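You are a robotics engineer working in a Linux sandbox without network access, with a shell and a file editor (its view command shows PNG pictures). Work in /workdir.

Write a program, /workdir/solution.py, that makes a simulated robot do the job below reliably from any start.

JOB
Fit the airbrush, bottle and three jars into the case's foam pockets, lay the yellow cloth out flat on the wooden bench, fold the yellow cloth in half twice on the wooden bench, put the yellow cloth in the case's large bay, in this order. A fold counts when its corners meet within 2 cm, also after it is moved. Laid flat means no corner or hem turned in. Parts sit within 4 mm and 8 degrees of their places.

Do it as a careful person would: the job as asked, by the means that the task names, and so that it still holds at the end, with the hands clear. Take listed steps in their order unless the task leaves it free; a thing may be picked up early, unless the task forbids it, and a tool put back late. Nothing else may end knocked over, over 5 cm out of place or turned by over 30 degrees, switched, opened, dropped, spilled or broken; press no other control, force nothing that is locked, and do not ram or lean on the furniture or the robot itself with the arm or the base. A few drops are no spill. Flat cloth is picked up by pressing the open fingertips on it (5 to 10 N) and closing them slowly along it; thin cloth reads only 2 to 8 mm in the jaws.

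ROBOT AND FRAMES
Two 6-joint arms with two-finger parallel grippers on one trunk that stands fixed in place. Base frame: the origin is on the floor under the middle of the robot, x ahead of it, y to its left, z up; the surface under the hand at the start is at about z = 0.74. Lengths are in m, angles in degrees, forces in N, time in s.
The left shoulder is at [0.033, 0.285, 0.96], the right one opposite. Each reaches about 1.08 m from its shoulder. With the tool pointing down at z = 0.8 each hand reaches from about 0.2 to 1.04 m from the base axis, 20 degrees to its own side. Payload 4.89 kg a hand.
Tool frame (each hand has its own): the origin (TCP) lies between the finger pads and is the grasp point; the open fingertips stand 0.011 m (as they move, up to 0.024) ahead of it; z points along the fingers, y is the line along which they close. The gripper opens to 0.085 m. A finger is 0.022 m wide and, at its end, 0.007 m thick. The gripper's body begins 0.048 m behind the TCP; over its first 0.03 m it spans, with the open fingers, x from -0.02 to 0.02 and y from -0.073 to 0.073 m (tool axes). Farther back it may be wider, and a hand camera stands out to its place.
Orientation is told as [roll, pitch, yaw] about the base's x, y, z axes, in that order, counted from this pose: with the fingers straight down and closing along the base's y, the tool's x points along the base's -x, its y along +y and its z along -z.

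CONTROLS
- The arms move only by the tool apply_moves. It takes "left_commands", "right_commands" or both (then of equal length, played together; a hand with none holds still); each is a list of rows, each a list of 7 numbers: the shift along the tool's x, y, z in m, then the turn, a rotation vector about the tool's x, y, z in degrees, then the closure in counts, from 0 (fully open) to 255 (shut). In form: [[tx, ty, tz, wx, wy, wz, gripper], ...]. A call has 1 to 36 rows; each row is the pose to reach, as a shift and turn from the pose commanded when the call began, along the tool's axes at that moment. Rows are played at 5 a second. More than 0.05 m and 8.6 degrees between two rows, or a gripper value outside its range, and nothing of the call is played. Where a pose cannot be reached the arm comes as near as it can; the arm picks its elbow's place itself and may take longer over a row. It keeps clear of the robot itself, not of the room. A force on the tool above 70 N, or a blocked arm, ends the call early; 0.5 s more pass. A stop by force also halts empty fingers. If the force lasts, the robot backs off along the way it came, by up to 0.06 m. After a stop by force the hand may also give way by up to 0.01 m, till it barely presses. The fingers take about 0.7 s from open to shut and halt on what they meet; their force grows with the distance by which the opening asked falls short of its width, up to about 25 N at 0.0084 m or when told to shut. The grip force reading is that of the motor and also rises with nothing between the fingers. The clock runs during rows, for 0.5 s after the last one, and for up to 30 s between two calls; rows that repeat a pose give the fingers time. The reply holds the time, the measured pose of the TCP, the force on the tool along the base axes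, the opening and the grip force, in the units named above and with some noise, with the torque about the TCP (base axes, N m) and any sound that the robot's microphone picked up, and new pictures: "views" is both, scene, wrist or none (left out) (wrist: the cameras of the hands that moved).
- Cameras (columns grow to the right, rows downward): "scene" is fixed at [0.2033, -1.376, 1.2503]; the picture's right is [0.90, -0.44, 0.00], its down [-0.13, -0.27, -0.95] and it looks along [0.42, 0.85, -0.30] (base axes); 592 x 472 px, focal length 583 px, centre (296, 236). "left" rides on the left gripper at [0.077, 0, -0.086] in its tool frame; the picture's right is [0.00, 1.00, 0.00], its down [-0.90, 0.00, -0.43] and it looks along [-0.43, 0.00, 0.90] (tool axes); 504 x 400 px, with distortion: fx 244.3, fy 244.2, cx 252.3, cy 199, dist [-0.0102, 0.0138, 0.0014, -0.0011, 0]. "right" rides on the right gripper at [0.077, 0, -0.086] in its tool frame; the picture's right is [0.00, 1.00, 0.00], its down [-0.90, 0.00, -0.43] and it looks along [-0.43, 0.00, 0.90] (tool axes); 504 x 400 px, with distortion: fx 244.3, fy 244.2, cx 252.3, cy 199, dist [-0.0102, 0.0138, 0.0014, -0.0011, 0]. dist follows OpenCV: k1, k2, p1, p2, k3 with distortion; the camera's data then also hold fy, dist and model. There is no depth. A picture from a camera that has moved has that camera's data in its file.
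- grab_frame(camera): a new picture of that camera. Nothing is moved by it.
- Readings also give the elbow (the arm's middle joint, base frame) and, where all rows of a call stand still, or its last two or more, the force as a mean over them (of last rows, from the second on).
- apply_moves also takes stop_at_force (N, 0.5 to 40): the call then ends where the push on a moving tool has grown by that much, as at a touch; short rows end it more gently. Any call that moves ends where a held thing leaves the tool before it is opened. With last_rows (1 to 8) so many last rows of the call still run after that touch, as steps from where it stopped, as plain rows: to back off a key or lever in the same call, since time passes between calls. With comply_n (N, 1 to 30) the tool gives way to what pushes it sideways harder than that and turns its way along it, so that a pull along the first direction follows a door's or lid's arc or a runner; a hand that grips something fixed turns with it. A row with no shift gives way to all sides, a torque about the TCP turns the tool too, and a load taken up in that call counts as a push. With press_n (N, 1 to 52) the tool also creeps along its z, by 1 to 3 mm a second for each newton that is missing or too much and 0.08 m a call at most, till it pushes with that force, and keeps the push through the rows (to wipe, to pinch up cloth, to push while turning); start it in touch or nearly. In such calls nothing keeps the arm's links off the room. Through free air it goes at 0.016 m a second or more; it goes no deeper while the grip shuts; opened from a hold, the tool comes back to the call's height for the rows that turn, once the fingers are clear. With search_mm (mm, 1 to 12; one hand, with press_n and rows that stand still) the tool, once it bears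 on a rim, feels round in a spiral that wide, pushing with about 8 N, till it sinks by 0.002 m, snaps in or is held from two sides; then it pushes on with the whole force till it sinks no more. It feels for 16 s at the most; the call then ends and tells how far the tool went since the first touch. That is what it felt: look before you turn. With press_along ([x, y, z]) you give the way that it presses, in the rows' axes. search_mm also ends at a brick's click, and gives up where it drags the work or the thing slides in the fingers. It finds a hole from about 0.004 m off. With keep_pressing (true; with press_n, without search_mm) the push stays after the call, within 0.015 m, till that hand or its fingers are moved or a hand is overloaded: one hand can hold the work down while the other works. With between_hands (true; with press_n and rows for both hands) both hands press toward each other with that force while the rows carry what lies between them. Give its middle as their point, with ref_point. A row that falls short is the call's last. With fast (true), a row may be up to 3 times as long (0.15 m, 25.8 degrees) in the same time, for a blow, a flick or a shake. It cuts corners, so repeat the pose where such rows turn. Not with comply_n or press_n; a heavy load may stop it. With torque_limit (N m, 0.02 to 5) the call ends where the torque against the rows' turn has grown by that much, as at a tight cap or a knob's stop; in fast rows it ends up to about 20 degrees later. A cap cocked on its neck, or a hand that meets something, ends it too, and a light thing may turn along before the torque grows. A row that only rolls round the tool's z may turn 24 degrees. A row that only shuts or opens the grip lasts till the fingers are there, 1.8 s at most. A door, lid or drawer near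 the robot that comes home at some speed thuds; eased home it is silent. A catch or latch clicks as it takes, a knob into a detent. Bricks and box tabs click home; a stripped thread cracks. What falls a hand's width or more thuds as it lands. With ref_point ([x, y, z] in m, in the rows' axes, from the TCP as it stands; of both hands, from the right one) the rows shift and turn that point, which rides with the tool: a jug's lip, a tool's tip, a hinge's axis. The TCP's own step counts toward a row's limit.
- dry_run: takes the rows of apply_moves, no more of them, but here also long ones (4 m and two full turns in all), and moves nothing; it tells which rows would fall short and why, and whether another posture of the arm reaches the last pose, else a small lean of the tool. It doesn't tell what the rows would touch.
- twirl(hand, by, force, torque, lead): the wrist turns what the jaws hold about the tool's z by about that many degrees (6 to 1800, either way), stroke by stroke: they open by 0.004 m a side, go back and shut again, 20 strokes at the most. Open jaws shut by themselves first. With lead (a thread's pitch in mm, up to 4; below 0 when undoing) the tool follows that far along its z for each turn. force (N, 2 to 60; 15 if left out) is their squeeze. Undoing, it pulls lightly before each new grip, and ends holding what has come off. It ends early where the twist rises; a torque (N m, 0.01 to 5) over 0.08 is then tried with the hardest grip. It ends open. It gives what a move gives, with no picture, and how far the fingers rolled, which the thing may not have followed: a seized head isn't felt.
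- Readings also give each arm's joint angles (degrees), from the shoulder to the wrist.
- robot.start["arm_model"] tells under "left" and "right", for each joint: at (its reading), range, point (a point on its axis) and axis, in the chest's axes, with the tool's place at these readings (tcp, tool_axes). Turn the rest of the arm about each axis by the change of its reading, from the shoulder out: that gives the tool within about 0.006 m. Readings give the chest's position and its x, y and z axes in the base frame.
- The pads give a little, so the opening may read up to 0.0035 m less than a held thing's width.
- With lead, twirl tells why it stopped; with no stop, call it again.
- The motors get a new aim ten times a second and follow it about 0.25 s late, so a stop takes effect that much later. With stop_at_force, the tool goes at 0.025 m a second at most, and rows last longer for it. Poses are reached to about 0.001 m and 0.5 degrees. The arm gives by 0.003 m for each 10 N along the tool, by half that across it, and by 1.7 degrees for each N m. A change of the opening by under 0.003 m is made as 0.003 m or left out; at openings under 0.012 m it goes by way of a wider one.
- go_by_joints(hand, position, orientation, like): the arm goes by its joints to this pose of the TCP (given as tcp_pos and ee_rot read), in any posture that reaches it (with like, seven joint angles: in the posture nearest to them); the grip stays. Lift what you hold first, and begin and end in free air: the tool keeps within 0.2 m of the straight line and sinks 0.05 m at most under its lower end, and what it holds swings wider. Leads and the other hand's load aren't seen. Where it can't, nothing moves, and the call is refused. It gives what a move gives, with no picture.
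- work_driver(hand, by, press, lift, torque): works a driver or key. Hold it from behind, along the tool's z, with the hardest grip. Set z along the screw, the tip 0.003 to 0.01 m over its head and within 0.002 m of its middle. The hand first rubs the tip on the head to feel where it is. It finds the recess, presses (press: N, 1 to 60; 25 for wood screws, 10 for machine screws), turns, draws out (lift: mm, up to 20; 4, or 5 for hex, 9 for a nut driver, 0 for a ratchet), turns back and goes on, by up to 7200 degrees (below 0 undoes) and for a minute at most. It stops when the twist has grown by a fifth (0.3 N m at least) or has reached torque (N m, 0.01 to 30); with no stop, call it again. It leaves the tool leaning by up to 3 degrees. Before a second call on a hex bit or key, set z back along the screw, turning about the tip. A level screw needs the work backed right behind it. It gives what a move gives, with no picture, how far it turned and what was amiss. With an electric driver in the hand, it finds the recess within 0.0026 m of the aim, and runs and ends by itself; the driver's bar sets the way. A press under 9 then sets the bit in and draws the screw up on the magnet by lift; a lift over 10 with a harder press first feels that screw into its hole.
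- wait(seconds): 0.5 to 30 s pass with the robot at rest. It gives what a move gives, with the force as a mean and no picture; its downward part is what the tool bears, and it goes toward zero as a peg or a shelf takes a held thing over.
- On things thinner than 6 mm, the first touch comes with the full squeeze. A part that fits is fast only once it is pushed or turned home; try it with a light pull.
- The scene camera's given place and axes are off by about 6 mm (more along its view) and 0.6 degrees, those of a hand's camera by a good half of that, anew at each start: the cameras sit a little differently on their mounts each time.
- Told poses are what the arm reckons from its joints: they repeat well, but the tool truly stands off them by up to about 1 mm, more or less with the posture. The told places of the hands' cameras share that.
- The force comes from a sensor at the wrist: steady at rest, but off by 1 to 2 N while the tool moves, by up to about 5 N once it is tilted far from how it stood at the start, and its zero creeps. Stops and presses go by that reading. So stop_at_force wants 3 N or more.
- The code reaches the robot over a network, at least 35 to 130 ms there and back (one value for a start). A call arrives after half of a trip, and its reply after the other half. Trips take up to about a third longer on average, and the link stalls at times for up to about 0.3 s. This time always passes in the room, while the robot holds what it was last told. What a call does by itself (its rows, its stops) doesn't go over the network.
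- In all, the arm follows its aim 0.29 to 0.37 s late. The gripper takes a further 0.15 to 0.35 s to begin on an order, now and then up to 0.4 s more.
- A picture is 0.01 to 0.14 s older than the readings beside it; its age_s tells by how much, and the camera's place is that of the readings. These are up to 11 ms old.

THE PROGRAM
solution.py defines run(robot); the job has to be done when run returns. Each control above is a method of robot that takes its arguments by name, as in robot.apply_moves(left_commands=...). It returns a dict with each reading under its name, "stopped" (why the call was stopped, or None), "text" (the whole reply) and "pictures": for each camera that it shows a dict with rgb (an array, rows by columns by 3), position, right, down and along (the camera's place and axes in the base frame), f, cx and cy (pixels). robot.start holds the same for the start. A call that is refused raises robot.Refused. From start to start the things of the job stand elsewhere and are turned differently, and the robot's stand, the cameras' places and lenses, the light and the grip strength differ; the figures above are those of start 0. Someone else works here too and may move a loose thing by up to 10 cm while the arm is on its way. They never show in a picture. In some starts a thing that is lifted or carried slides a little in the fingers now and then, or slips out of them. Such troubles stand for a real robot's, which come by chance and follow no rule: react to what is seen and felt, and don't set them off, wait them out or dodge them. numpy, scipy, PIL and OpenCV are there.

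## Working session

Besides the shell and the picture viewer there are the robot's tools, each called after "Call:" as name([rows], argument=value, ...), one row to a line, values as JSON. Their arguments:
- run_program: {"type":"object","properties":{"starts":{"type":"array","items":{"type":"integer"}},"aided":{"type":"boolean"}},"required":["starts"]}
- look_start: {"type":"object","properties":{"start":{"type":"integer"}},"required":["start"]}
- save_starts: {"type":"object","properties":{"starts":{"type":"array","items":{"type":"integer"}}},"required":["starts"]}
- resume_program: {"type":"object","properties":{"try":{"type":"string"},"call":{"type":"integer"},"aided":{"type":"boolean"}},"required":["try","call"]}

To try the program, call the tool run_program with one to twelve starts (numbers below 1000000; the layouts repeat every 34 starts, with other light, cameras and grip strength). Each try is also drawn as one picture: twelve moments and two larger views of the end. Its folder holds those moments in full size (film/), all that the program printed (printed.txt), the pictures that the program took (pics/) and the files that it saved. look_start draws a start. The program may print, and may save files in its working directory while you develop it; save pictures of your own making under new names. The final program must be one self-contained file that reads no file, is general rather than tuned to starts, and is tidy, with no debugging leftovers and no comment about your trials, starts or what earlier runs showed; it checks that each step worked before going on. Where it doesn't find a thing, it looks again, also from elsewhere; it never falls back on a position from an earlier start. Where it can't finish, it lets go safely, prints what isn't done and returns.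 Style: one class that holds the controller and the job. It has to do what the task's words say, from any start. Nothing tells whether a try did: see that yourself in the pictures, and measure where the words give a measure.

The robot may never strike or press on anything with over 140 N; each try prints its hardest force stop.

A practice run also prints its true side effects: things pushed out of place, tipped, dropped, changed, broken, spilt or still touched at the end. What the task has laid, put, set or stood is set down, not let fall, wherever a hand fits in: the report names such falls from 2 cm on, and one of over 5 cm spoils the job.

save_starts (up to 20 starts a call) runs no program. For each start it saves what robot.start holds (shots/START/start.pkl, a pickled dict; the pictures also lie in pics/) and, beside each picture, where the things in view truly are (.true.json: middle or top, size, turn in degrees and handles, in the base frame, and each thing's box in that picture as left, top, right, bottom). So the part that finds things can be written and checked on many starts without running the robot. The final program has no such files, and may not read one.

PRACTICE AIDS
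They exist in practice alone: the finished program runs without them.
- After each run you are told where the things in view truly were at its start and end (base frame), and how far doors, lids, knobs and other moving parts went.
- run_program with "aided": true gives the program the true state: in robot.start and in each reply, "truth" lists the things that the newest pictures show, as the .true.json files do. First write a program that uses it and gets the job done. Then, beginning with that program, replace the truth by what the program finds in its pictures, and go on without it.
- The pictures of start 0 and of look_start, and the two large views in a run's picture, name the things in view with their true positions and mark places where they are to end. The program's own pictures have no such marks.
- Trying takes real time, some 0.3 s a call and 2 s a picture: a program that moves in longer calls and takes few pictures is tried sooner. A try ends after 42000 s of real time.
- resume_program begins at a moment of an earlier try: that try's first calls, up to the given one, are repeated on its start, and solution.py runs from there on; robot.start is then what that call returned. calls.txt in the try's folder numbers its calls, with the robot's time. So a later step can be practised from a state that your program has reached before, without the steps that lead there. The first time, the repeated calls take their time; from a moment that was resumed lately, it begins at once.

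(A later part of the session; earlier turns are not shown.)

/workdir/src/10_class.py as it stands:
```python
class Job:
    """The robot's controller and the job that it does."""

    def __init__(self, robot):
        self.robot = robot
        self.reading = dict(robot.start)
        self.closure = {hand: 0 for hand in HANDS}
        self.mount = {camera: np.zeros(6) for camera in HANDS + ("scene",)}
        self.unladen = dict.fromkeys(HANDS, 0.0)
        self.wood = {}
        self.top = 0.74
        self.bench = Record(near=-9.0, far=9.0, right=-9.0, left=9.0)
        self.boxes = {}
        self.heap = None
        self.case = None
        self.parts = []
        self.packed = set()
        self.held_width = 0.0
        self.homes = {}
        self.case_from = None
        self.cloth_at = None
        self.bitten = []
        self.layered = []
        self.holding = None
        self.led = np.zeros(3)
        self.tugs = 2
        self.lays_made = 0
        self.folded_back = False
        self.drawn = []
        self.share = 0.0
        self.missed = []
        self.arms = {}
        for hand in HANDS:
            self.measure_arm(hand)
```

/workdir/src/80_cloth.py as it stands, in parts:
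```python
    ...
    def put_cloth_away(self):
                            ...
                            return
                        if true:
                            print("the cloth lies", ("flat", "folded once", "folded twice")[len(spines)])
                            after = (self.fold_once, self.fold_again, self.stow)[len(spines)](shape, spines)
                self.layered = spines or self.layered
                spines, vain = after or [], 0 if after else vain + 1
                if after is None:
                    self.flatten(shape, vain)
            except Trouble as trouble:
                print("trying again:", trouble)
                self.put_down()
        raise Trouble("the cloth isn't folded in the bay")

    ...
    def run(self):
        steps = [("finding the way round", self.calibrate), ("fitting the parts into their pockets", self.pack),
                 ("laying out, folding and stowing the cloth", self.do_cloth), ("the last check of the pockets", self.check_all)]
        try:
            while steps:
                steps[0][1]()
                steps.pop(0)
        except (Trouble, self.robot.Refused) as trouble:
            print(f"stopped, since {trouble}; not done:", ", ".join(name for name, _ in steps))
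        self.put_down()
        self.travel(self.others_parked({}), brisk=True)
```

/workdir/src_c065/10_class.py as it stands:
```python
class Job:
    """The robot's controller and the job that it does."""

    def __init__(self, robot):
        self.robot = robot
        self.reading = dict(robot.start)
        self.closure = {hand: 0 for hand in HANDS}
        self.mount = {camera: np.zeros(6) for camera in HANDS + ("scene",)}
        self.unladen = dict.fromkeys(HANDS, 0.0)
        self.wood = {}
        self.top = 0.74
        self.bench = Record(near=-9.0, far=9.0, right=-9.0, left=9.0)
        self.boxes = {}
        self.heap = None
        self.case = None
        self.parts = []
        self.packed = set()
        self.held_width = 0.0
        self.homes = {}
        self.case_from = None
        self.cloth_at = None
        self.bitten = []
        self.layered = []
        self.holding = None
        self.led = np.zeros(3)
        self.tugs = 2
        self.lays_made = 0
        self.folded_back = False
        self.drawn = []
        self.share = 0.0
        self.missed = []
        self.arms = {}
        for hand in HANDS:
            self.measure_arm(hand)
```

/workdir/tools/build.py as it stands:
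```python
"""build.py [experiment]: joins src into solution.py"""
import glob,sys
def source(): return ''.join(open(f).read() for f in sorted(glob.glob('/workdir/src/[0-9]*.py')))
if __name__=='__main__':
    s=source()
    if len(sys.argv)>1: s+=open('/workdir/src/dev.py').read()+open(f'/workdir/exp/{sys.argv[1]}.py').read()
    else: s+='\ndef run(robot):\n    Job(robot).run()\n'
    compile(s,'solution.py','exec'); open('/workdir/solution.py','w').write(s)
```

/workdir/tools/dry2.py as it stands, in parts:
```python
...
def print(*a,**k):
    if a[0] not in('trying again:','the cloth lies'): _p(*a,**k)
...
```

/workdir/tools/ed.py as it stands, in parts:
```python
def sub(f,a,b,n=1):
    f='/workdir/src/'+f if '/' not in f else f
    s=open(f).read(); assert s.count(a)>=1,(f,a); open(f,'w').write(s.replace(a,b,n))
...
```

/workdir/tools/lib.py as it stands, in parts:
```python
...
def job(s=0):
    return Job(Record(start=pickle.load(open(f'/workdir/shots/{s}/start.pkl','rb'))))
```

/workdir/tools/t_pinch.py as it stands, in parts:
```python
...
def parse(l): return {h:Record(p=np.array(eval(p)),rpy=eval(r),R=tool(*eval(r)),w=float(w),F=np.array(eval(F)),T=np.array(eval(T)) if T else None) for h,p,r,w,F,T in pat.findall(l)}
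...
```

```bash
cd /workdir && grep -l "IndexError\|ValueError" runs/05*/dev.txt runs/06*/dev.txt | while read f; do echo $f; grep -B5 "^IndexError\|^ValueError" $f | grep "File" | tail -2 | cut -c1-140; done; cat > /tmp/e3.py <<'EOF'
exec(open('/workdir/tools/ed.py').read())
sub('10_class.py','''        self.reading = dict(robot.start)
''','''        self.setbacks = (Trouble, robot.Refused, ValueError, IndexError)
        self.reading = dict(robot.start)
''')
sub('50_pack.py','except Trouble as trouble:','except self.setbacks as trouble:')
sub('80_cloth.py','except Trouble as trouble:','except self.setbacks as trouble:')
sub('80_cloth.py','except (Trouble, self.robot.Refused) as trouble:','except self.setbacks as trouble:')
EOF
python3 /tmp/e3.py; grep -n "Refused" tools/fake.py tools/lib.py; sed -i 's/return Job(Record(start=/return Job(Record(Refused=Trouble,start=/' tools/lib.py; python3 tools/build.py
cat > tools/unused.py <<'EOF'
import ast,re,collections
src=open('/workdir/solution.py').read(); T=ast.parse(src); words=collections.Counter(re.findall(r'\w+',src))
names=[n.name for n in ast.walk(T) if isinstance(n,(ast.FunctionDef,ast.ClassDef))]+[t.id for n in T.body if isinstance(n,ast.Assign) for x in n.targets for t in ast.walk(x) if isinstance(t,ast.Name)]
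print('unused',[n for n in names if words[n]<2 and n!='__init__'])
import builtins,symtable
g={}; exec(src,g)
def walk(t):
    for s in t.get_symbols():
        if s.is_global() and s.is_referenced() and s.get_name() not in g and not hasattr(builtins,s.get_name()): print('undefined',s.get_name(),t.get_name())
    for c in t.get_children(): walk(c)
walk(symtable.symtable(src,'s','exec'))
attrs=set(re.findall(r'self\.(\w+)',src)); print('attrs',[a for a in attrs if not hasattr(g['Job'],a) and not re.search(r'self\.%s = '%a,src)])
EOF
python3 tools/unused.py; grep -n "#" solution.py | cut -c1-150
```

```text
runs/051_start86/dev.txt
  File "<string>", line 1, in <module>
  File "solution.py", line 2521, in stow
runs/052_start86/dev.txt
  File "<string>", line 1, in <module>
  File "solution.py", line 2548, in stow
tools/fake.py:5:    class Refused(Exception): pass
unused []
undefined k top
undefined x top
undefined y top
undefined a top
attrs []
22:# Straight pieces of the open gripper's outline as its own camera sees it: one half, tool axes, mm.
34:# The case in its own axes: the origin under its middle, the large bay toward +y.
52:# Patience with the cloth: steps, seconds in which nothing doubtful is let pass, and seconds after those.
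56:# Scooping up the edge of folded cloth: how far in the inner finger pins it, the jaws' opening, how high that finger stands
57:# over the outer one, the greatest lean, the push, and the openings at which the jaws hold the layers wanted.
62:# How far a fingertip reaches over a corner, from its two sides, in feeling for the layers there.
521:# On the dark foam a jar is known by its white body, and one that stands on its lid by its white bottom.
926:    # ------------------------------------------------------------------ arm geometry
1024:    # ------------------------------------------------------------------ motion
1192:    # ------------------------------------------------------------------ looking
1304:    # ------------------------------------------------------------------ packing the parts
1637:    # ------------------------------------------------------------------ room on the bench
1704:    # ------------------------------------------------------------------ the cloth in the air
1850:    # ------------------------------------------------------------------ pinching and laying
2070:    # ------------------------------------------------------------------ laying the cloth out flat
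2254:    # ------------------------------------------------------------------ folding and stowing
```

```bash
cd /workdir && timeout 200 python3 tools/dry2.py 1 7 | cut -c1-260; TUBE=1 timeout 100 python3 tools/dry2.py 3 | cut -c1-260; python3 tools/build.py && cp solution.py final_v1.py && cp -r src src_v1 && tail -3 solution.py
```

```text
1 453 cpu 13 Pb38|Pc117|open2:10/10 40|spre2:-180/-62L 47|draw1|free 43|fold2:-90/0 8|pat|turn -180|stow('l',-81,4)|apex r-40/-0|apex NONE|Pc117 []
7 443 cpu 12 Pb38|Pc41|open2:-180/0 41|spre2:-10/42 31|draw1|free 28|fold2:-90/10 15|pat|turn -180|stow('r',89,4)|apex r-40/-0|apex NONE|Pc41 []
3 494 cpu 15 Pb38|open1:-140/40 61|peell40|open2:20/20 46|spre2:170/-82L 16|draw1|free 13|fold2:-90/10 13|pat|turn 0|stow('l',-108,-4)|apex r-40/0|apex NONE []

def run(robot):
    Job(robot).run()
```

Call:
run_program(starts=[179,189,24,25,26,27,28,29,30,31,32,33], aided=false)

```text
start 179: the program ran to its end; ended at 780 s after 493 calls; force stops 0; side effects: none; picture: runs/066_start179/film.png
truly, at the start (base frame, m): airbrush case middle [0.574, -0.137, 0.755], turned -1.0 degrees; airbrush middle [0.381, 0.43, 0.755], turned -87.0 degrees; mixing jar middle [0.507, 0.469, 0.771], turned -154.0 degrees; mixing jar middle [0.457, 0.39, 0.771], turned -71.0 degrees; mixing jar middle [0.521, 0.581, 0.756], turned 1.0 degrees; cleaner bottle middle [0.472, 0.259, 0.759], turned 6.0 degrees; yellow cloth middle [0.611, 0.127, 0.768], its own corners [[0.58, 0.138, 0.741], [0.65, 0.06, 0.744], [0.701, 0.159, 0.741], [0.593, 0.254, 0.741]], 19% lying open; wooden bench top [0.695, 0.095, 0.74], turned -90.0 degrees; case's large bay top [0.575, -0.071, 0.744], turned -1.0 degrees; teal club t-shirt middle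 [0.797, 0.482, 0.784], its own corners (two of the hem, then the upper outer ends) [[0.703, 0.474, 0.743], [0.808, 0.502, 0.742], [0.716, 0.354, 0.752], [0.728, 0.542, 0.741]], the middle of its top edge [0.907, 0.451, 0.744], 12% lying open; airbrush board middle [0.446, 0.434, 0.744], turned -87.0 degrees
truly, at the end (base frame, m): airbrush case middle [0.574, -0.136, 0.755], turned -1.0 degrees; airbrush middle [0.521, -0.089, 0.751], turned 42.0 degrees; mixing jar middle [0.597, -0.203, 0.775], turned 175.0 degrees; mixing jar middle [0.54, -0.202, 0.775], turned -86.0 degrees; mixing jar middle [0.485, -0.201, 0.775], turned -123.0 degrees; cleaner bottle middle [0.657, -0.205, 0.794], turned 41.0 degrees; yellow cloth middle [0.611, 0.127, 0.768], its own corners [[0.58, 0.138, 0.741], [0.65, 0.06, 0.744], [0.701, 0.159, 0.741], [0.593, 0.254, 0.741]], 19% lying open; wooden bench top [0.695, 0.095, 0.74], turned -90.0 degrees; case's large bay top [0.575, -0.07, 0.744], turned -1.0 degrees; airbrush board middle [0.447, 0.434, 0.744], turned -87.0 degrees; hut roof middle [0.618, -0.645, 0.772], turned -90.0 degrees; end wall middle [0.69, -0.645, 0.776], turned -90.0 degrees; door wall middle [0.742, -0.645, 0.776], turned -90.0 degrees; hut parts board middle [0.72, -0.645, 0.75], turned -90.0 degrees
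trying again: the airbrush was lost on the way
trying again: the jar was lost on the way
stopped, since not every part is in its pocket; not done: fitting the parts into their pockets, laying out, folding and stowing the cloth, the last check of the pockets

start 189: the program ran to its end; ended at 5629 s after 2730 calls; force stops 0; side effects: none; picture: runs/066_start189/film.png
truly, at the start (base frame, m): airbrush case middle [0.609, -0.337, 0.755], turned 173.0 degrees; airbrush middle [0.436, 0.263, 0.754], turned -7.0 degrees; mixing jar middle [0.609, 0.481, 0.756], turned -6.0 degrees; mixing jar middle [0.656, 0.483, 0.756], turned 4.0 degrees; mixing jar middle [0.675, 0.362, 0.771], turned 103.0 degrees; cleaner bottle middle [0.649, 0.157, 0.76], turned -179.0 degrees; yellow cloth middle [0.618, 0.044, 0.766], its own corners [[0.594, 0.038, 0.741], [0.662, -0.062, 0.741], [0.682, 0.119, 0.762], [0.608, 0.166, 0.741]], 23% lying open; wooden bench top [0.745, -0.005, 0.74], turned -90.0 degrees; case's large bay top [0.601, -0.403, 0.744], turned 173.0 degrees; airbrush board middle [0.557, 0.333, 0.744], turned -89.0 degrees; teal club t-shirt middle [0.847, 0.382, 0.784], its own corners (two of the hem, then the upper outer ends) [[0.753, 0.374, 0.743], [0.858, 0.402, 0.742], [0.766, 0.254, 0.752], [0.778, 0.442, 0.741]], the middle of its top edge [0.957, 0.351, 0.744], 12% lying open
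truly, at the end (base frame, m): airbrush case middle [0.629, -0.353, 0.755], turned 178.0 degrees; airbrush middle [0.64, -0.223, 0.759], turned 178.0 degrees; mixing jar middle [0.607, -0.286, 0.775], turned 99.0 degrees; mixing jar middle [0.663, -0.289, 0.775], turned -172.0 degrees; mixing jar middle [0.719, -0.291, 0.775], turned 70.0 degrees; cleaner bottle middle [0.548, -0.282, 0.794], turned -59.0 degrees; yellow cloth middle [0.633, -0.424, 0.75], its own corners [[0.593, -0.358, 0.752], [0.544, -0.376, 0.745], [0.545, -0.338, 0.745], [0.533, -0.361, 0.748]], 29% lying open; wooden bench top [0.745, -0.005, 0.74], turned -90.0 degrees; case's large bay top [0.627, -0.419, 0.744], turned 178.0 degrees; airbrush board middle [0.557, 0.333, 0.744], turned -89.0 degrees; hut roof middle [0.668, -0.745, 0.772], turned -90.0 degrees
the cloth lies flat
the cloth lies flat
the cloth lies folded once
trying again: the hanging cloth isn't to be seen
the cloth lies flat
the cloth lies folded once
the cloth lies flat
the cloth lies folded once
the cloth lies folded twice
the cloth lies flat
the cloth lies folded once
the cloth lies folded twice
the cloth lies flat
the cloth lies flat
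the cloth lies folded once
the cloth lies folded twice
the cloth lies flat
the cloth lies folded once
the cloth lies folded once
the cloth lies folded twice

start 24: the program ran to its end; ended at 2925 s after 1462 calls; force stops 0; side effects: none; picture: runs/066_start24/film.png
truly, at the start (base frame, m): airbrush case middle [0.612, -0.257, 0.755], turned -88.0 degrees; airbrush middle [0.536, 0.477, 0.755], turned -86.0 degrees; mixing jar middle [0.597, 0.62, 0.756], turned -176.0 degrees; mixing jar middle [0.639, 0.441, 0.771], turned 173.0 degrees; mixing jar middle [0.766, 0.57, 0.756], turned 100.0 degrees; cleaner bottle middle [0.732, 0.33, 0.759], turned -175.0 degrees; yellow cloth middle [0.66, 0.129, 0.765], its own corners [[0.632, 0.133, 0.741], [0.696, 0.034, 0.741], [0.738, 0.211, 0.759], [0.646, 0.264, 0.741]], 21% lying open; wooden bench top [0.795, 0.145, 0.74], turned -90.0 degrees; case's large bay top [0.678, -0.255, 0.744], turned -88.0 degrees; airbrush board middle [0.601, 0.482, 0.744], turned -86.0 degrees; teal club t-shirt middle [0.897, 0.532, 0.784], its own corners (two of the hem, then the upper outer ends) [[0.803, 0.524, 0.743], [0.908, 0.551, 0.742], [0.816, 0.404, 0.752], [0.828, 0.592, 0.741]], the middle of its top edge [1.007, 0.501, 0.744], 12% lying open
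truly, at the end (base frame, m): airbrush case middle [0.61, -0.246, 0.755], turned -106.0 degrees; airbrush middle [0.488, -0.208, 0.759], turned -106.0 degrees; mixing jar middle [0.555, -0.197, 0.775], turned 95.0 degrees; mixing jar middle [0.54, -0.25, 0.775], turned 54.0 degrees; mixing jar middle [0.571, -0.144, 0.775], turned -65.0 degrees; cleaner bottle middle [0.522, -0.307, 0.794], turned 104.0 degrees; yellow cloth middle [0.671, -0.265, 0.748], its own corners [[0.631, -0.164, 0.745], [0.649, -0.164, 0.76], [0.635, -0.158, 0.749], [0.637, -0.157, 0.747]], 26% lying open; wooden bench top [0.795, 0.145, 0.74], turned -90.0 degrees; case's large bay top [0.674, -0.263, 0.744], turned -106.0 degrees; airbrush board middle [0.601, 0.482, 0.744], turned -86.0 degrees; hut roof middle [0.718, -0.595, 0.772], turned -90.0 degrees
the cloth lies flat
the cloth lies folded once
the cloth lies folded twice
the cloth lies flat
the cloth lies flat
the cloth lies folded once
the cloth lies folded twice
trying again: the case isn't where it was
the cloth lies folded twice
the cloth lies folded twice
trying again: the case isn't where it was

start 25: the program ran to its end; ended at 1115 s after 627 calls; force stops 0; side effects: none; picture: runs/066_start25/film.png
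truly, at the start (base frame, m): airbrush case middle [0.658, -0.178, 0.755], turned -147.0 degrees; airbrush middle [0.525, 0.499, 0.755], turned -12.0 degrees; mixing jar middle [0.813, 0.478, 0.756], turned -84.0 degrees; mixing jar middle [0.757, 0.633, 0.756], turned -177.0 degrees; mixing jar middle [0.77, 0.346, 0.756], turned 9.0 degrees; cleaner bottle middle [0.659, 0.423, 0.79], turned -175.0 degrees; yellow cloth middle [0.73, 0.146, 0.766], its own corners [[0.694, 0.149, 0.742], [0.759, 0.053, 0.744], [0.741, 0.239, 0.766], [0.729, 0.274, 0.741]], 20% lying open; wooden bench top [0.845, 0.145, 0.74], turned -90.0 degrees; case's large bay top [0.694, -0.233, 0.744], turned -147.0 degrees; airbrush board middle [0.645, 0.485, 0.744], turned -90.0 degrees; teal club t-shirt middle [0.947, 0.532, 0.784], its own corners (two of the hem, then the upper outer ends) [[0.853, 0.524, 0.743], [0.958, 0.551, 0.742], [0.866, 0.404, 0.752], [0.878, 0.592, 0.741]], the middle of its top edge [1.057, 0.501, 0.744], 12% lying open
truly, at the end (base frame, m): airbrush case middle [0.658, -0.178, 0.755], turned -147.0 degrees; airbrush middle [0.59, -0.066, 0.759], turned -147.0 degrees; mixing jar middle [0.813, 0.478, 0.756], turned -84.0 degrees; mixing jar middle [0.696, -0.074, 0.775], turned -21.0 degrees; mixing jar middle [0.53, 0.05, 0.763], turned 169.0 degrees; cleaner bottle middle [0.55, -0.167, 0.794], turned 23.0 degrees; yellow cloth middle [0.73, 0.146, 0.766], its own corners [[0.694, 0.149, 0.742], [0.759, 0.053, 0.744], [0.741, 0.239, 0.766], [0.729, 0.274, 0.741]], 20% lying open; wooden bench top [0.845, 0.145, 0.74], turned -90.0 degrees; case's large bay top [0.694, -0.233, 0.744], turned -147.0 degrees; airbrush board middle [0.645, 0.485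, 0.744], turned -90.0 degrees; hut roof middle [0.768, -0.595, 0.772], turned -90.0 degrees
trying again: the jar has moved
stopped, since not every part is in its pocket; not done: fitting the parts into their pockets, laying out, folding and stowing the cloth, the last check of the pockets

start 26: the program ran to its end; ended at 1398 s after 728 calls; force stops 0; side effects: none; picture: runs/066_start26/film.png
truly, at the start (base frame, m): airbrush case middle [0.653, -0.246, 0.755], turned -2.0 degrees; airbrush middle [0.473, 0.307, 0.754], turned -22.0 degrees; mixing jar middle [0.659, 0.375, 0.771], turned 103.0 degrees; mixing jar middle [0.644, 0.309, 0.771], turned 115.0 degrees; mixing jar middle [0.66, 0.24, 0.771], turned 130.0 degrees; cleaner bottle middle [0.784, 0.233, 0.759], turned -95.0 degrees; yellow cloth middle [0.604, 0.028, 0.762], its own corners [[0.581, 0.024, 0.741], [0.658, -0.055, 0.741], [0.562, 0.066, 0.765], [0.581, 0.142, 0.741]], 21% lying open; wooden bench top [0.795, -0.005, 0.74], turned -90.0 degrees; case's large bay top [0.656, -0.18, 0.744], turned -2.0 degrees; airbrush board middle [0.595, 0.335, 0.744], turned -90.0 degrees; teal club t-shirt middle [0.897, 0.382, 0.784], its own corners (two of the hem, then the upper outer ends) [[0.803, 0.374, 0.743], [0.908, 0.401, 0.742], [0.816, 0.254, 0.752], [0.828, 0.442, 0.741]], the middle of its top edge [1.007, 0.351, 0.744], 12% lying open
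truly, at the end (base frame, m): airbrush case middle [0.651, -0.246, 0.755], turned -1.0 degrees; airbrush middle [0.645, -0.374, 0.759], turned -1.0 degrees; mixing jar middle [0.563, -0.311, 0.775], turned 86.0 degrees; mixing jar middle [0.673, -0.313, 0.775], turned 84.0 degrees; mixing jar middle [0.618, -0.311, 0.775], turned 85.0 degrees; cleaner bottle middle [0.734, -0.316, 0.794], turned -139.0 degrees; yellow cloth middle [0.64, -0.192, 0.749], its own corners [[0.725, -0.124, 0.75], [0.725, -0.12, 0.747], [0.725, -0.114, 0.745], [0.714, -0.115, 0.745]], 26% lying open; wooden bench top [0.795, -0.005, 0.74], turned -90.0 degrees; case's large bay top [0.653, -0.18, 0.744], turned -1.0 degrees; airbrush board middle [0.595, 0.371, 0.744], turned -90.0 degrees; hut roof middle [0.718, -0.745, 0.772], turned -90.0 degrees
the cloth lies flat
the cloth lies folded once
the cloth lies folded twice

start 27: the program ran to its end; ended at 3027 s after 1484 calls; force stops 0; side effects: none; picture: runs/066_start27/film.png
truly, at the start (base frame, m): airbrush case middle [0.512, -0.315, 0.755], turned -163.0 degrees; airbrush middle [0.451, 0.364, 0.755], turned -82.0 degrees; mixing jar middle [0.522, 0.385, 0.771], turned 79.0 degrees; mixing jar middle [0.361, 0.409, 0.763], turned 82.0 degrees; mixing jar middle [0.589, 0.245, 0.756], turned 8.0 degrees; cleaner bottle middle [0.595, 0.438, 0.79], turned 13.0 degrees; yellow cloth middle [0.526, 0.06, 0.767], its own corners [[0.495, 0.066, 0.741], [0.566, -0.052, 0.741], [0.484, 0.137, 0.761], [0.54, 0.181, 0.741]], 18% lying open; wooden bench top [0.695, 0.045, 0.74], turned -90.0 degrees; case's large bay top [0.531, -0.378, 0.744], turned -163.0 degrees; airbrush board middle [0.516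, 0.373, 0.744], turned -82.0 degrees
truly, at the end (base frame, m): airbrush case middle [0.513, -0.297, 0.755], turned -171.0 degrees; airbrush middle [0.496, -0.17, 0.759], turned -171.0 degrees; mixing jar middle [0.48, -0.234, 0.775], turned -107.0 degrees; mixing jar middle [0.533, -0.226, 0.775], turned -117.0 degrees; mixing jar middle [0.589, -0.217, 0.775], turned 80.0 degrees; cleaner bottle middle [0.42, -0.243, 0.794], turned -171.0 degrees; yellow cloth middle [0.509, -0.375, 0.749], its own corners [[0.577, -0.283, 0.747], [0.577, -0.289, 0.745], [0.582, -0.296, 0.749], [0.581, -0.294, 0.748]], 26% lying open; wooden bench top [0.695, 0.045, 0.74], turned -90.0 degrees; case's large bay top [0.524, -0.362, 0.744], turned -171.0 degrees; airbrush board middle [0.516, 0.373, 0.744], turned -82.0 degrees; hut roof middle [0.618, -0.695, 0.772], turned -90.0 degrees; end wall middle [0.69, -0.695, 0.776], turned -90.0 degrees; door wall middle [0.742, -0.695, 0.776], turned -90.0 degrees; hut parts board middle [0.72, -0.695, 0.75], turned -90.0 degrees; teal club t-shirt middle [0.797, 0.432, 0.784], its own corners (two of the hem, then the upper outer ends) [[0.703, 0.424, 0.743], [0.808, 0.452, 0.742], [0.716, 0.304, 0.752], [0.728, 0.492, 0.741]], the middle of its top edge [0.907, 0.401, 0.744], 12% lying open
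the cloth lies flat
the cloth lies folded once
the cloth lies folded twice
trying again: the jaws missed the cloth
the cloth lies flat
the cloth lies folded once
the cloth lies folded twice
trying again: the case isn't where it was
the cloth lies flat
the cloth lies folded once
the cloth lies flat
the cloth lies folded once
the cloth lies folded twice
the cloth lies folded twice
trying again: the case isn't where it was

start 28: the program ran to its end; ended at 2442 s after 1268 calls; force stops 0; side effects: none; picture: runs/066_start28/film.png
truly, at the start (base frame, m): airbrush case middle [0.526, -0.262, 0.755], turned 85.0 degrees; airbrush middle [0.369, 0.393, 0.755], turned -90.0 degrees; mixing jar middle [0.478, 0.404, 0.771], turned -145.0 degrees; mixing jar middle [0.442, 0.333, 0.771], turned 151.0 degrees; mixing jar middle [0.543, 0.463, 0.771], turned -124.0 degrees; cleaner bottle middle [0.505, 0.229, 0.76], turned 0.0 degrees; yellow cloth middle [0.567, 0.006, 0.766], its own corners [[0.551, 0.002, 0.746], [0.636, -0.068, 0.746], [0.544, 0.09, 0.77], [0.52, 0.113, 0.741]], 17% lying open; wooden bench top [0.695, 0.045, 0.74], turned -90.0 degrees; case's large bay top [0.46, -0.256, 0.744], turned 85.0 degrees; teal club t-shirt middle [0.797, 0.432, 0.784], its own corners (two of the hem, then the upper outer ends) [[0.703, 0.424, 0.743], [0.808, 0.452, 0.742], [0.716, 0.304, 0.752], [0.728, 0.492, 0.741]], the middle of its top edge [0.907, 0.401, 0.744], 12% lying open; airbrush board middle [0.435, 0.392, 0.744], turned -90.0 degrees
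truly, at the end (base frame, m): airbrush case middle [0.523, -0.297, 0.755], turned 88.0 degrees; airbrush middle [0.654, -0.305, 0.759], turned 88.0 degrees; mixing jar middle [0.59, -0.275, 0.775], turned -72.0 degrees; mixing jar middle [0.589, -0.331, 0.775], turned -152.0 degrees; mixing jar middle [0.586, -0.387, 0.775], turned -81.0 degrees; cleaner bottle middle [0.595, -0.216, 0.794], turned -103.0 degrees; yellow cloth middle [0.467, -0.308, 0.749], its own corners [[0.402, -0.216, 0.745], [0.398, -0.227, 0.745], [0.407, -0.216, 0.749], [0.401, -0.216, 0.749]], 25% lying open; wooden bench top [0.695, 0.045, 0.74], turned -90.0 degrees; case's large bay top [0.457, -0.294, 0.744], turned 88.0 degrees; airbrush board middle [0.435, 0.392, 0.744], turned -90.0 degrees; hut roof middle [0.618, -0.695, 0.772], turned -90.0 degrees; end wall middle [0.69, -0.695, 0.776], turned -90.0 degrees; door wall middle [0.742, -0.695, 0.776], turned -90.0 degrees; teal club t-shirt middle [0.797, 0.432, 0.784], its own corners (two of the hem, then the upper outer ends) [[0.703, 0.424, 0.743], [0.808, 0.452, 0.742], [0.716, 0.304, 0.752], [0.728, 0.492, 0.741]], the middle of its top edge [0.907, 0.401, 0.744], 12% lying open; hut parts board middle [0.72, -0.695, 0.75], turned -90.0 degrees
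trying again: the jaws missed the jar
the cloth lies flat
the cloth lies folded once
trying again: the jaws missed the cloth
the cloth lies flat
the cloth lies folded once
the cloth lies folded twice
the cloth lies folded twice
trying again: the case isn't where it was

start 29: the program ran to its end; ended at 3345 s after 1595 calls; force stops 0; side effects: none; picture: runs/066_start29/film.png
truly, at the start (base frame, m): airbrush case middle [0.528, -0.341, 0.755], turned -91.0 degrees; airbrush middle [0.376, 0.385, 0.753], turned -50.0 degrees; mixing jar middle [0.557, 0.419, 0.771], turned -143.0 degrees; mixing jar middle [0.491, 0.402, 0.771], turned -36.0 degrees; mixing jar middle [0.666, 0.343, 0.756], turned 91.0 degrees; cleaner bottle middle [0.543, 0.264, 0.759], turned 180.0 degrees; yellow cloth middle [0.504, 0.163, 0.766], its own corners [[0.47, 0.159, 0.741], [0.551, 0.064, 0.743], [0.509, 0.257, 0.758], [0.465, 0.279, 0.741]], 18% lying open; wooden bench top [0.695, 0.095, 0.74], turned -90.0 degrees; case's large bay top [0.594, -0.341, 0.744], turned -91.0 degrees; airbrush board middle [0.503, 0.437, 0.744], turned -89.0 degrees; teal club t-shirt middle [0.797, 0.482, 0.784], its own corners (two of the hem, then the upper outer ends) [[0.703, 0.474, 0.743], [0.808, 0.502, 0.742], [0.716, 0.354, 0.752], [0.728, 0.542, 0.741]], the middle of its top edge [0.907, 0.451, 0.744], 12% lying open
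truly, at the end (base frame, m): airbrush case middle [0.536, -0.325, 0.755], turned -106.0 degrees; airbrush middle [0.414, -0.288, 0.759], turned -106.0 degrees; mixing jar middle [0.482, -0.277, 0.775], turned 85.0 degrees; mixing jar middle [0.466, -0.331, 0.775], turned -161.0 degrees; mixing jar middle [0.496, -0.224, 0.775], turned 70.0 degrees; cleaner bottle middle [0.448, -0.387, 0.794], turned -179.0 degrees; yellow cloth middle [0.599, -0.358, 0.75], its own corners [[0.564, -0.256, 0.75], [0.55, -0.261, 0.745], [0.554, -0.252, 0.747], [0.56, -0.255, 0.749]], 26% lying open; wooden bench top [0.695, 0.095, 0.74], turned -90.0 degrees; case's large bay top [0.6, -0.343, 0.744], turned -106.0 degrees; airbrush board middle [0.503, 0.437, 0.744], turned -89.0 degrees; hut roof middle [0.618, -0.645, 0.772], turned -90.0 degrees; end wall middle [0.69, -0.645, 0.776], turned -90.0 degrees; door wall middle [0.742, -0.645, 0.776], turned -90.0 degrees; hut parts board middle [0.72, -0.645, 0.75], turned -90.0 degrees
trying again: the jaws missed the jar
the cloth lies flat
the cloth lies folded once
the cloth lies folded twice
the cloth lies flat
the cloth lies folded once
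the cloth lies folded twice
the cloth lies flat
the cloth lies folded once
the cloth lies folded twice
trying again: the case isn't where it was
the cloth lies folded twice
the cloth lies folded twice
trying again: the case isn't where it was

start 30: the program ran to its end; ended at 2973 s after 1411 calls; force stops 2, the hardest at 76 N; side effects: none; picture: runs/066_start30/film.png
truly, at the start (base frame, m): airbrush case middle [0.528, -0.133, 0.755], turned -174.0 degrees; airbrush middle [0.453, 0.518, 0.755], turned -107.0 degrees; mixing jar middle [0.627, 0.613, 0.756], turned 158.0 degrees; mixing jar middle [0.521, 0.489, 0.771], turned -107.0 degrees; mixing jar middle [0.59, 0.502, 0.771], turned -43.0 degrees; cleaner bottle middle [0.592, 0.383, 0.79], turned -144.0 degrees; yellow cloth middle [0.508, 0.224, 0.768], its own corners [[0.5, 0.205, 0.741], [0.588, 0.139, 0.744], [0.452, 0.267, 0.762], [0.475, 0.334, 0.741]], 17% lying open; wooden bench top [0.695, 0.145, 0.74], turned -90.0 degrees; case's large bay top [0.535, -0.198, 0.744], turned -174.0 degrees; airbrush board middle [0.516, 0.499, 0.744], turned -107.0 degrees; teal club t-shirt middle [0.797, 0.533, 0.784], its own corners (two of the hem, then the upper outer ends) [[0.703, 0.525, 0.743], [0.807, 0.552, 0.742], [0.716, 0.404, 0.752], [0.728, 0.592, 0.741]], the middle of its top edge [0.907, 0.501, 0.744], 12% lying open
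truly, at the end (base frame, m): airbrush case middle [0.547, -0.127, 0.755], turned -169.0 degrees; airbrush middle [0.525, 0.0, 0.759], turned -169.0 degrees; mixing jar middle [0.62, -0.046, 0.775], turned -15.0 degrees; mixing jar middle [0.565, -0.056, 0.775], turned 53.0 degrees; mixing jar middle [0.51, -0.067, 0.775], turned 118.0 degrees; cleaner bottle middle [0.451, -0.077, 0.794], turned 31.0 degrees; yellow cloth middle [0.572, -0.192, 0.749], its own corners [[0.476, -0.146, 0.745], [0.468, -0.148, 0.745], [0.468, -0.148, 0.747], [0.469, -0.161, 0.745]], 26% lying open; wooden bench top [0.695, 0.145, 0.74], turned -90.0 degrees; case's large bay top [0.56, -0.192, 0.744], turned -169.0 degrees; airbrush board middle [0.53, 0.536, 0.744], turned -108.0 degrees; hut roof middle [0.618, -0.595, 0.772], turned -90.0 degrees; end wall middle [0.69, -0.595, 0.776], turned -90.0 degrees; door wall middle [0.742, -0.595, 0.776], turned -90.0 degrees; hut parts board middle [0.72, -0.595, 0.75], turned -90.0 degrees
the cloth lies flat
the cloth lies folded once
the cloth lies flat
the cloth lies folded once
the cloth lies folded twice
the cloth lies folded twice
the cloth lies folded twice
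trying again: the case isn't where it was

start 31: the program ran to its end; ended at 5952 s after 2717 calls; force stops 0; side effects: none; picture: runs/066_start31/film.png
truly, at the start (base frame, m): airbrush case middle [0.52, -0.368, 0.755], turned 162.0 degrees; airbrush middle [0.424, 0.333, 0.755], turned -95.0 degrees; mixing jar middle [0.379, 0.192, 0.756], turned 172.0 degrees; mixing jar middle [0.49, 0.282, 0.771], turned 162.0 degrees; mixing jar middle [0.618, 0.221, 0.763], turned -150.0 degrees; cleaner bottle middle [0.678, 0.272, 0.76], turned 83.0 degrees; yellow cloth middle [0.584, 0.037, 0.764], its own corners [[0.566, 0.028, 0.741], [0.606, -0.095, 0.749], [0.624, 0.119, 0.766], [0.564, 0.176, 0.741]], 24% lying open; wooden bench top [0.695, -0.005, 0.74], turned -90.0 degrees; case's large bay top [0.5, -0.431, 0.744], turned 162.0 degrees; airbrush board middle [0.49, 0.328, 0.744], turned -95.0 degrees; end wall middle [0.69, -0.745, 0.776], turned -90.0 degrees; hut roof middle [0.618, -0.745, 0.772], turned -90.0 degrees; door wall middle [0.742, -0.745, 0.776], turned -90.0 degrees; teal club t-shirt middle [0.797, 0.383, 0.784], its own corners (two of the hem, then the upper outer ends) [[0.703, 0.375, 0.743], [0.807, 0.402, 0.742], [0.717, 0.252, 0.749], [0.728, 0.442, 0.741]], the middle of its top edge [0.907, 0.351, 0.744], 12% lying open; hut parts board middle [0.72, -0.745, 0.75], turned -90.0 degrees; end wall middle [0.794, -0.745, 0.776], turned -90.0 degrees
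truly, at the end (base frame, m): airbrush case middle [0.5, -0.368, 0.755], turned 178.0 degrees; airbrush middle [0.508, -0.24, 0.759], turned 178.0 degrees; mixing jar middle [0.589, -0.305, 0.775], turned 9.0 degrees; mixing jar middle [0.479, -0.301, 0.775], turned -16.0 degrees; mixing jar middle [0.533, -0.303, 0.775], turned -14.0 degrees; cleaner bottle middle [0.419, -0.298, 0.794], turned 105.0 degrees; yellow cloth middle [0.545, -0.012, 0.745], its own corners [[0.715, -0.174, 0.749], [0.645, 0.108, 0.741], [0.392, 0.141, 0.741], [0.412, -0.14, 0.741]], 78% lying open; wooden bench top [0.695, -0.005, 0.74], turned -90.0 degrees; case's large bay top [0.497, -0.434, 0.744], turned 178.0 degrees; airbrush board middle [0.49, 0.33, 0.744], turned -95.0 degrees; hut roof middle [0.618, -0.745, 0.772], turned -90.0 degrees; end wall middle [0.69, -0.745, 0.776], turned -90.0 degrees; teal club t-shirt middle [0.797, 0.383, 0.784], its own corners (two of the hem, then the upper outer ends) [[0.703, 0.375, 0.743], [0.807, 0.402, 0.742], [0.717, 0.252, 0.75], [0.728, 0.442, 0.741]], the middle of its top edge [0.907, 0.351, 0.744], 12% lying open
the cloth lies flat
the cloth lies folded once
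the cloth lies folded twice
the cloth lies folded twice
the cloth lies flat
the cloth lies folded once
the cloth lies flat
the cloth lies flat
the cloth lies folded once
the cloth lies folded twice
the cloth lies folded twice
the cloth lies flat
the cloth lies folded once
the cloth lies flat
the cloth lies folded once
the cloth lies folded twice
the cloth lies folded twice
stopped, since the cloth isn't folded in the bay; not done: laying out, folding and stowing the cloth, the last check of the pockets

start 32: the program ran to its end; ended at 2181 s after 1137 calls; force stops 1, the hardest at 80 N; side effects: none; picture: runs/066_start32/film.png
truly, at the start (base frame, m): airbrush case middle [0.557, -0.172, 0.755], turned -144.0 degrees; airbrush middle [0.479, 0.428, 0.755], turned -87.0 degrees; mixing jar middle [0.506, 0.573, 0.756], turned 6.0 degrees; mixing jar middle [0.606, 0.587, 0.756], turned -1.0 degrees; mixing jar middle [0.567, 0.4, 0.771], turned -56.0 degrees; cleaner bottle middle [0.587, 0.257, 0.76], turned -174.0 degrees; yellow cloth middle [0.528, 0.135, 0.768], its own corners [[0.512, 0.124, 0.741], [0.599, 0.055, 0.742], [0.535, 0.229, 0.777], [0.488, 0.24, 0.741]], 20% lying open; wooden bench top [0.745, 0.095, 0.74], turned -90.0 degrees; case's large bay top [0.596, -0.225, 0.744], turned -144.0 degrees; airbrush board middle [0.545, 0.432, 0.744], turned -87.0 degrees; teal club t-shirt middle [0.847, 0.482, 0.784], its own corners (two of the hem, then the upper outer ends) [[0.753, 0.474, 0.743], [0.858, 0.502, 0.742], [0.766, 0.354, 0.752], [0.778, 0.542, 0.741]], the middle of its top edge [0.957, 0.451, 0.744], 12% lying open
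truly, at the end (base frame, m): airbrush case middle [0.545, -0.153, 0.755], turned -157.0 degrees; airbrush middle [0.497, -0.034, 0.759], turned -157.0 degrees; mixing jar middle [0.547, -0.08, 0.775], turned -17.0 degrees; mixing jar middle [0.599, -0.058, 0.775], turned -79.0 degrees; mixing jar middle [0.497, -0.101, 0.775], turned 132.0 degrees; cleaner bottle middle [0.441, -0.123, 0.794], turned 56.0 degrees; yellow cloth middle [0.589, -0.213, 0.748], its own corners [[0.485, -0.178, 0.746], [0.483, -0.179, 0.747], [0.49, -0.176, 0.745], [0.485, -0.18, 0.745]], 26% lying open; wooden bench top [0.745, 0.095, 0.74], turned -90.0 degrees; case's large bay top [0.57, -0.214, 0.744], turned -157.0 degrees; airbrush board middle [0.544, 0.467, 0.744], turned -87.0 degrees; hut roof middle [0.668, -0.645, 0.772], turned -90.0 degrees; end wall middle [0.74, -0.645, 0.776], turned -90.0 degrees
trying again: the bottle was lost on the way
trying again: the jar was lost on the way
trying again: the jar was lost on the way
the cloth lies flat
the cloth lies folded once
the cloth lies folded twice
trying again: the case isn't where it was
the cloth lies flat
the cloth lies folded once
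the cloth lies folded twice
the cloth lies folded twice
trying again: the case isn't where it was

start 33: the program ran to its end; ended at 1914 s after 985 calls; force stops 0; side effects: none; picture: runs/066_start33/film.png
truly, at the start (base frame, m): airbrush case middle [0.545, -0.297, 0.755], turned 177.0 degrees; airbrush middle [0.4, 0.335, 0.755], turned -84.0 degrees; mixing jar middle [0.465, 0.432, 0.771], turned -18.0 degrees; mixing jar middle [0.508, 0.285, 0.771], turned 98.0 degrees; mixing jar middle [0.618, 0.366, 0.756], turned 93.0 degrees; cleaner bottle middle [0.573, 0.272, 0.79], turned -12.0 degrees; yellow cloth middle [0.552, 0.068, 0.768], its own corners [[0.525, 0.068, 0.741], [0.595, -0.025, 0.741], [0.577, 0.151, 0.761], [0.518, 0.179, 0.741]], 19% lying open; wooden bench top [0.695, -0.005, 0.74], turned -90.0 degrees; case's large bay top [0.542, -0.363, 0.744], turned 177.0 degrees; airbrush board middle [0.465, 0.342, 0.744], turned -84.0 degrees; teal club t-shirt middle [0.797, 0.382, 0.784], its own corners (two of the hem, then the upper outer ends) [[0.703, 0.374, 0.743], [0.808, 0.402, 0.742], [0.716, 0.254, 0.752], [0.728, 0.442, 0.741]], the middle of its top edge [0.907, 0.351, 0.744], 12% lying open
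truly, at the end (base frame, m): airbrush case middle [0.521, -0.308, 0.755], turned 171.0 degrees; airbrush middle [0.545, -0.181, 0.759], turned 171.0 degrees; mixing jar middle [0.508, -0.24, 0.775], turned 139.0 degrees; mixing jar middle [0.619, -0.257, 0.775], turned -91.0 degrees; mixing jar middle [0.564, -0.247, 0.775], turned -19.0 degrees; cleaner bottle middle [0.45, -0.228, 0.794], turned -64.0 degrees; yellow cloth middle [0.521, -0.372, 0.749], its own corners [[0.428, -0.43, 0.745], [0.434, -0.437, 0.745], [0.428, -0.424, 0.749], [0.427, -0.432, 0.748]], 26% lying open; wooden bench top [0.695, -0.005, 0.74], turned -90.0 degrees; case's large bay top [0.511, -0.373, 0.744], turned 171.0 degrees; airbrush board middle [0.461, 0.379, 0.744], turned -84.0 degrees; hut roof middle [0.618, -0.745, 0.772], turned -90.0 degrees; end wall middle [0.69, -0.745, 0.776], turned -90.0 degrees; teal club t-shirt middle [0.797, 0.382, 0.784], its own corners (two of the hem, then the upper outer ends) [[0.703, 0.374, 0.743], [0.808, 0.402, 0.742], [0.716, 0.253, 0.751], [0.728, 0.442, 0.741]], the middle of its top edge [0.907, 0.351, 0.744], 12% lying open
trying again: no free corner of the cloth was to be had
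the cloth lies flat
the cloth lies folded once
the cloth lies folded twice
the cloth lies folded twice
the cloth lies flat
the cloth lies folded once
the cloth lies folded twice
```

```bash
cd /workdir && ls runs/066_start24 && for s in 179 189 24 25 26 27 28 29 30 31 32 33; do echo $s $(stat -c %y runs/066_start$s/calls.txt | cut -c12-19) $(ls runs/066_start$s/pics/*.png | wc -l) $(tail -1 runs/066_start$s/calls.txt); done; cat runs/066_start24/pics/000_left.json; ls runs/066_start24/pics | sort -n | sed -n 1,14p; cat runs/066_start24/pics/$(ls runs/066_start24/pics | sort -n | grep json | tail -1)
```

```text
calls.txt
film
film.png
pics
printed.txt
solution.py
179 00:00:00 136 493 780.2 s apply_moves
189 00:00:00 334 2730 5629.4 s apply_moves
24 00:00:00 212 1462 2925.3 s apply_moves
25 00:00:00 121 627 1114.8 s apply_moves
26 00:00:00 113 728 1398.1 s apply_moves
27 00:00:00 200 1484 3026.8 s apply_moves
28 00:00:00 184 1268 2442.4 s apply_moves
29 00:00:00 225 1595 3345.2 s apply_moves
30 00:00:00 180 1411 2973.4 s apply_moves
31 00:00:00 321 2717 5951.9 s apply_moves
32 00:00:00 182 1137 2181.4 s apply_moves
33 00:00:00 143 985 1913.5 s apply_moves
{"position": [0.5431, 0.4744, 1.1339], "right": [-0.0013, 1.0, 0.0001], "down": [0.9027, 0.0011, 0.4304], "along": [0.4304, 0.0007, -0.9027], "f": 244.3, "cx": 252.3, "cy": 199.0, "fy": 244.2, "dist": [-0.0102, 0.0138, 0.0014, -0.0011, 0], "model": "radial", "age_s": 0.118}000_left.json
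000_left.png
000_right.json
000_right.png
000_scene.json
000_scene.png
003_left.json
003_left.png
005_right.json
005_right.png
009_left.json
009_left.png
011_right.json
011_right.png
{"position": [0.433, -0.163, 1.0256], "right": [0.5046, 0.8634, 0.0017], "down": [0.7792, -0.4563, 0.4296], "along": [0.3717, -0.2155, -0.903], "f": 244.3, "cx": 252.3, "cy": 199.0, "fy": 244.2, "dist": [-0.0102, 0.0138, 0.0014, -0.0011, 0], "model": "radial", "age_s": 0.112}
```

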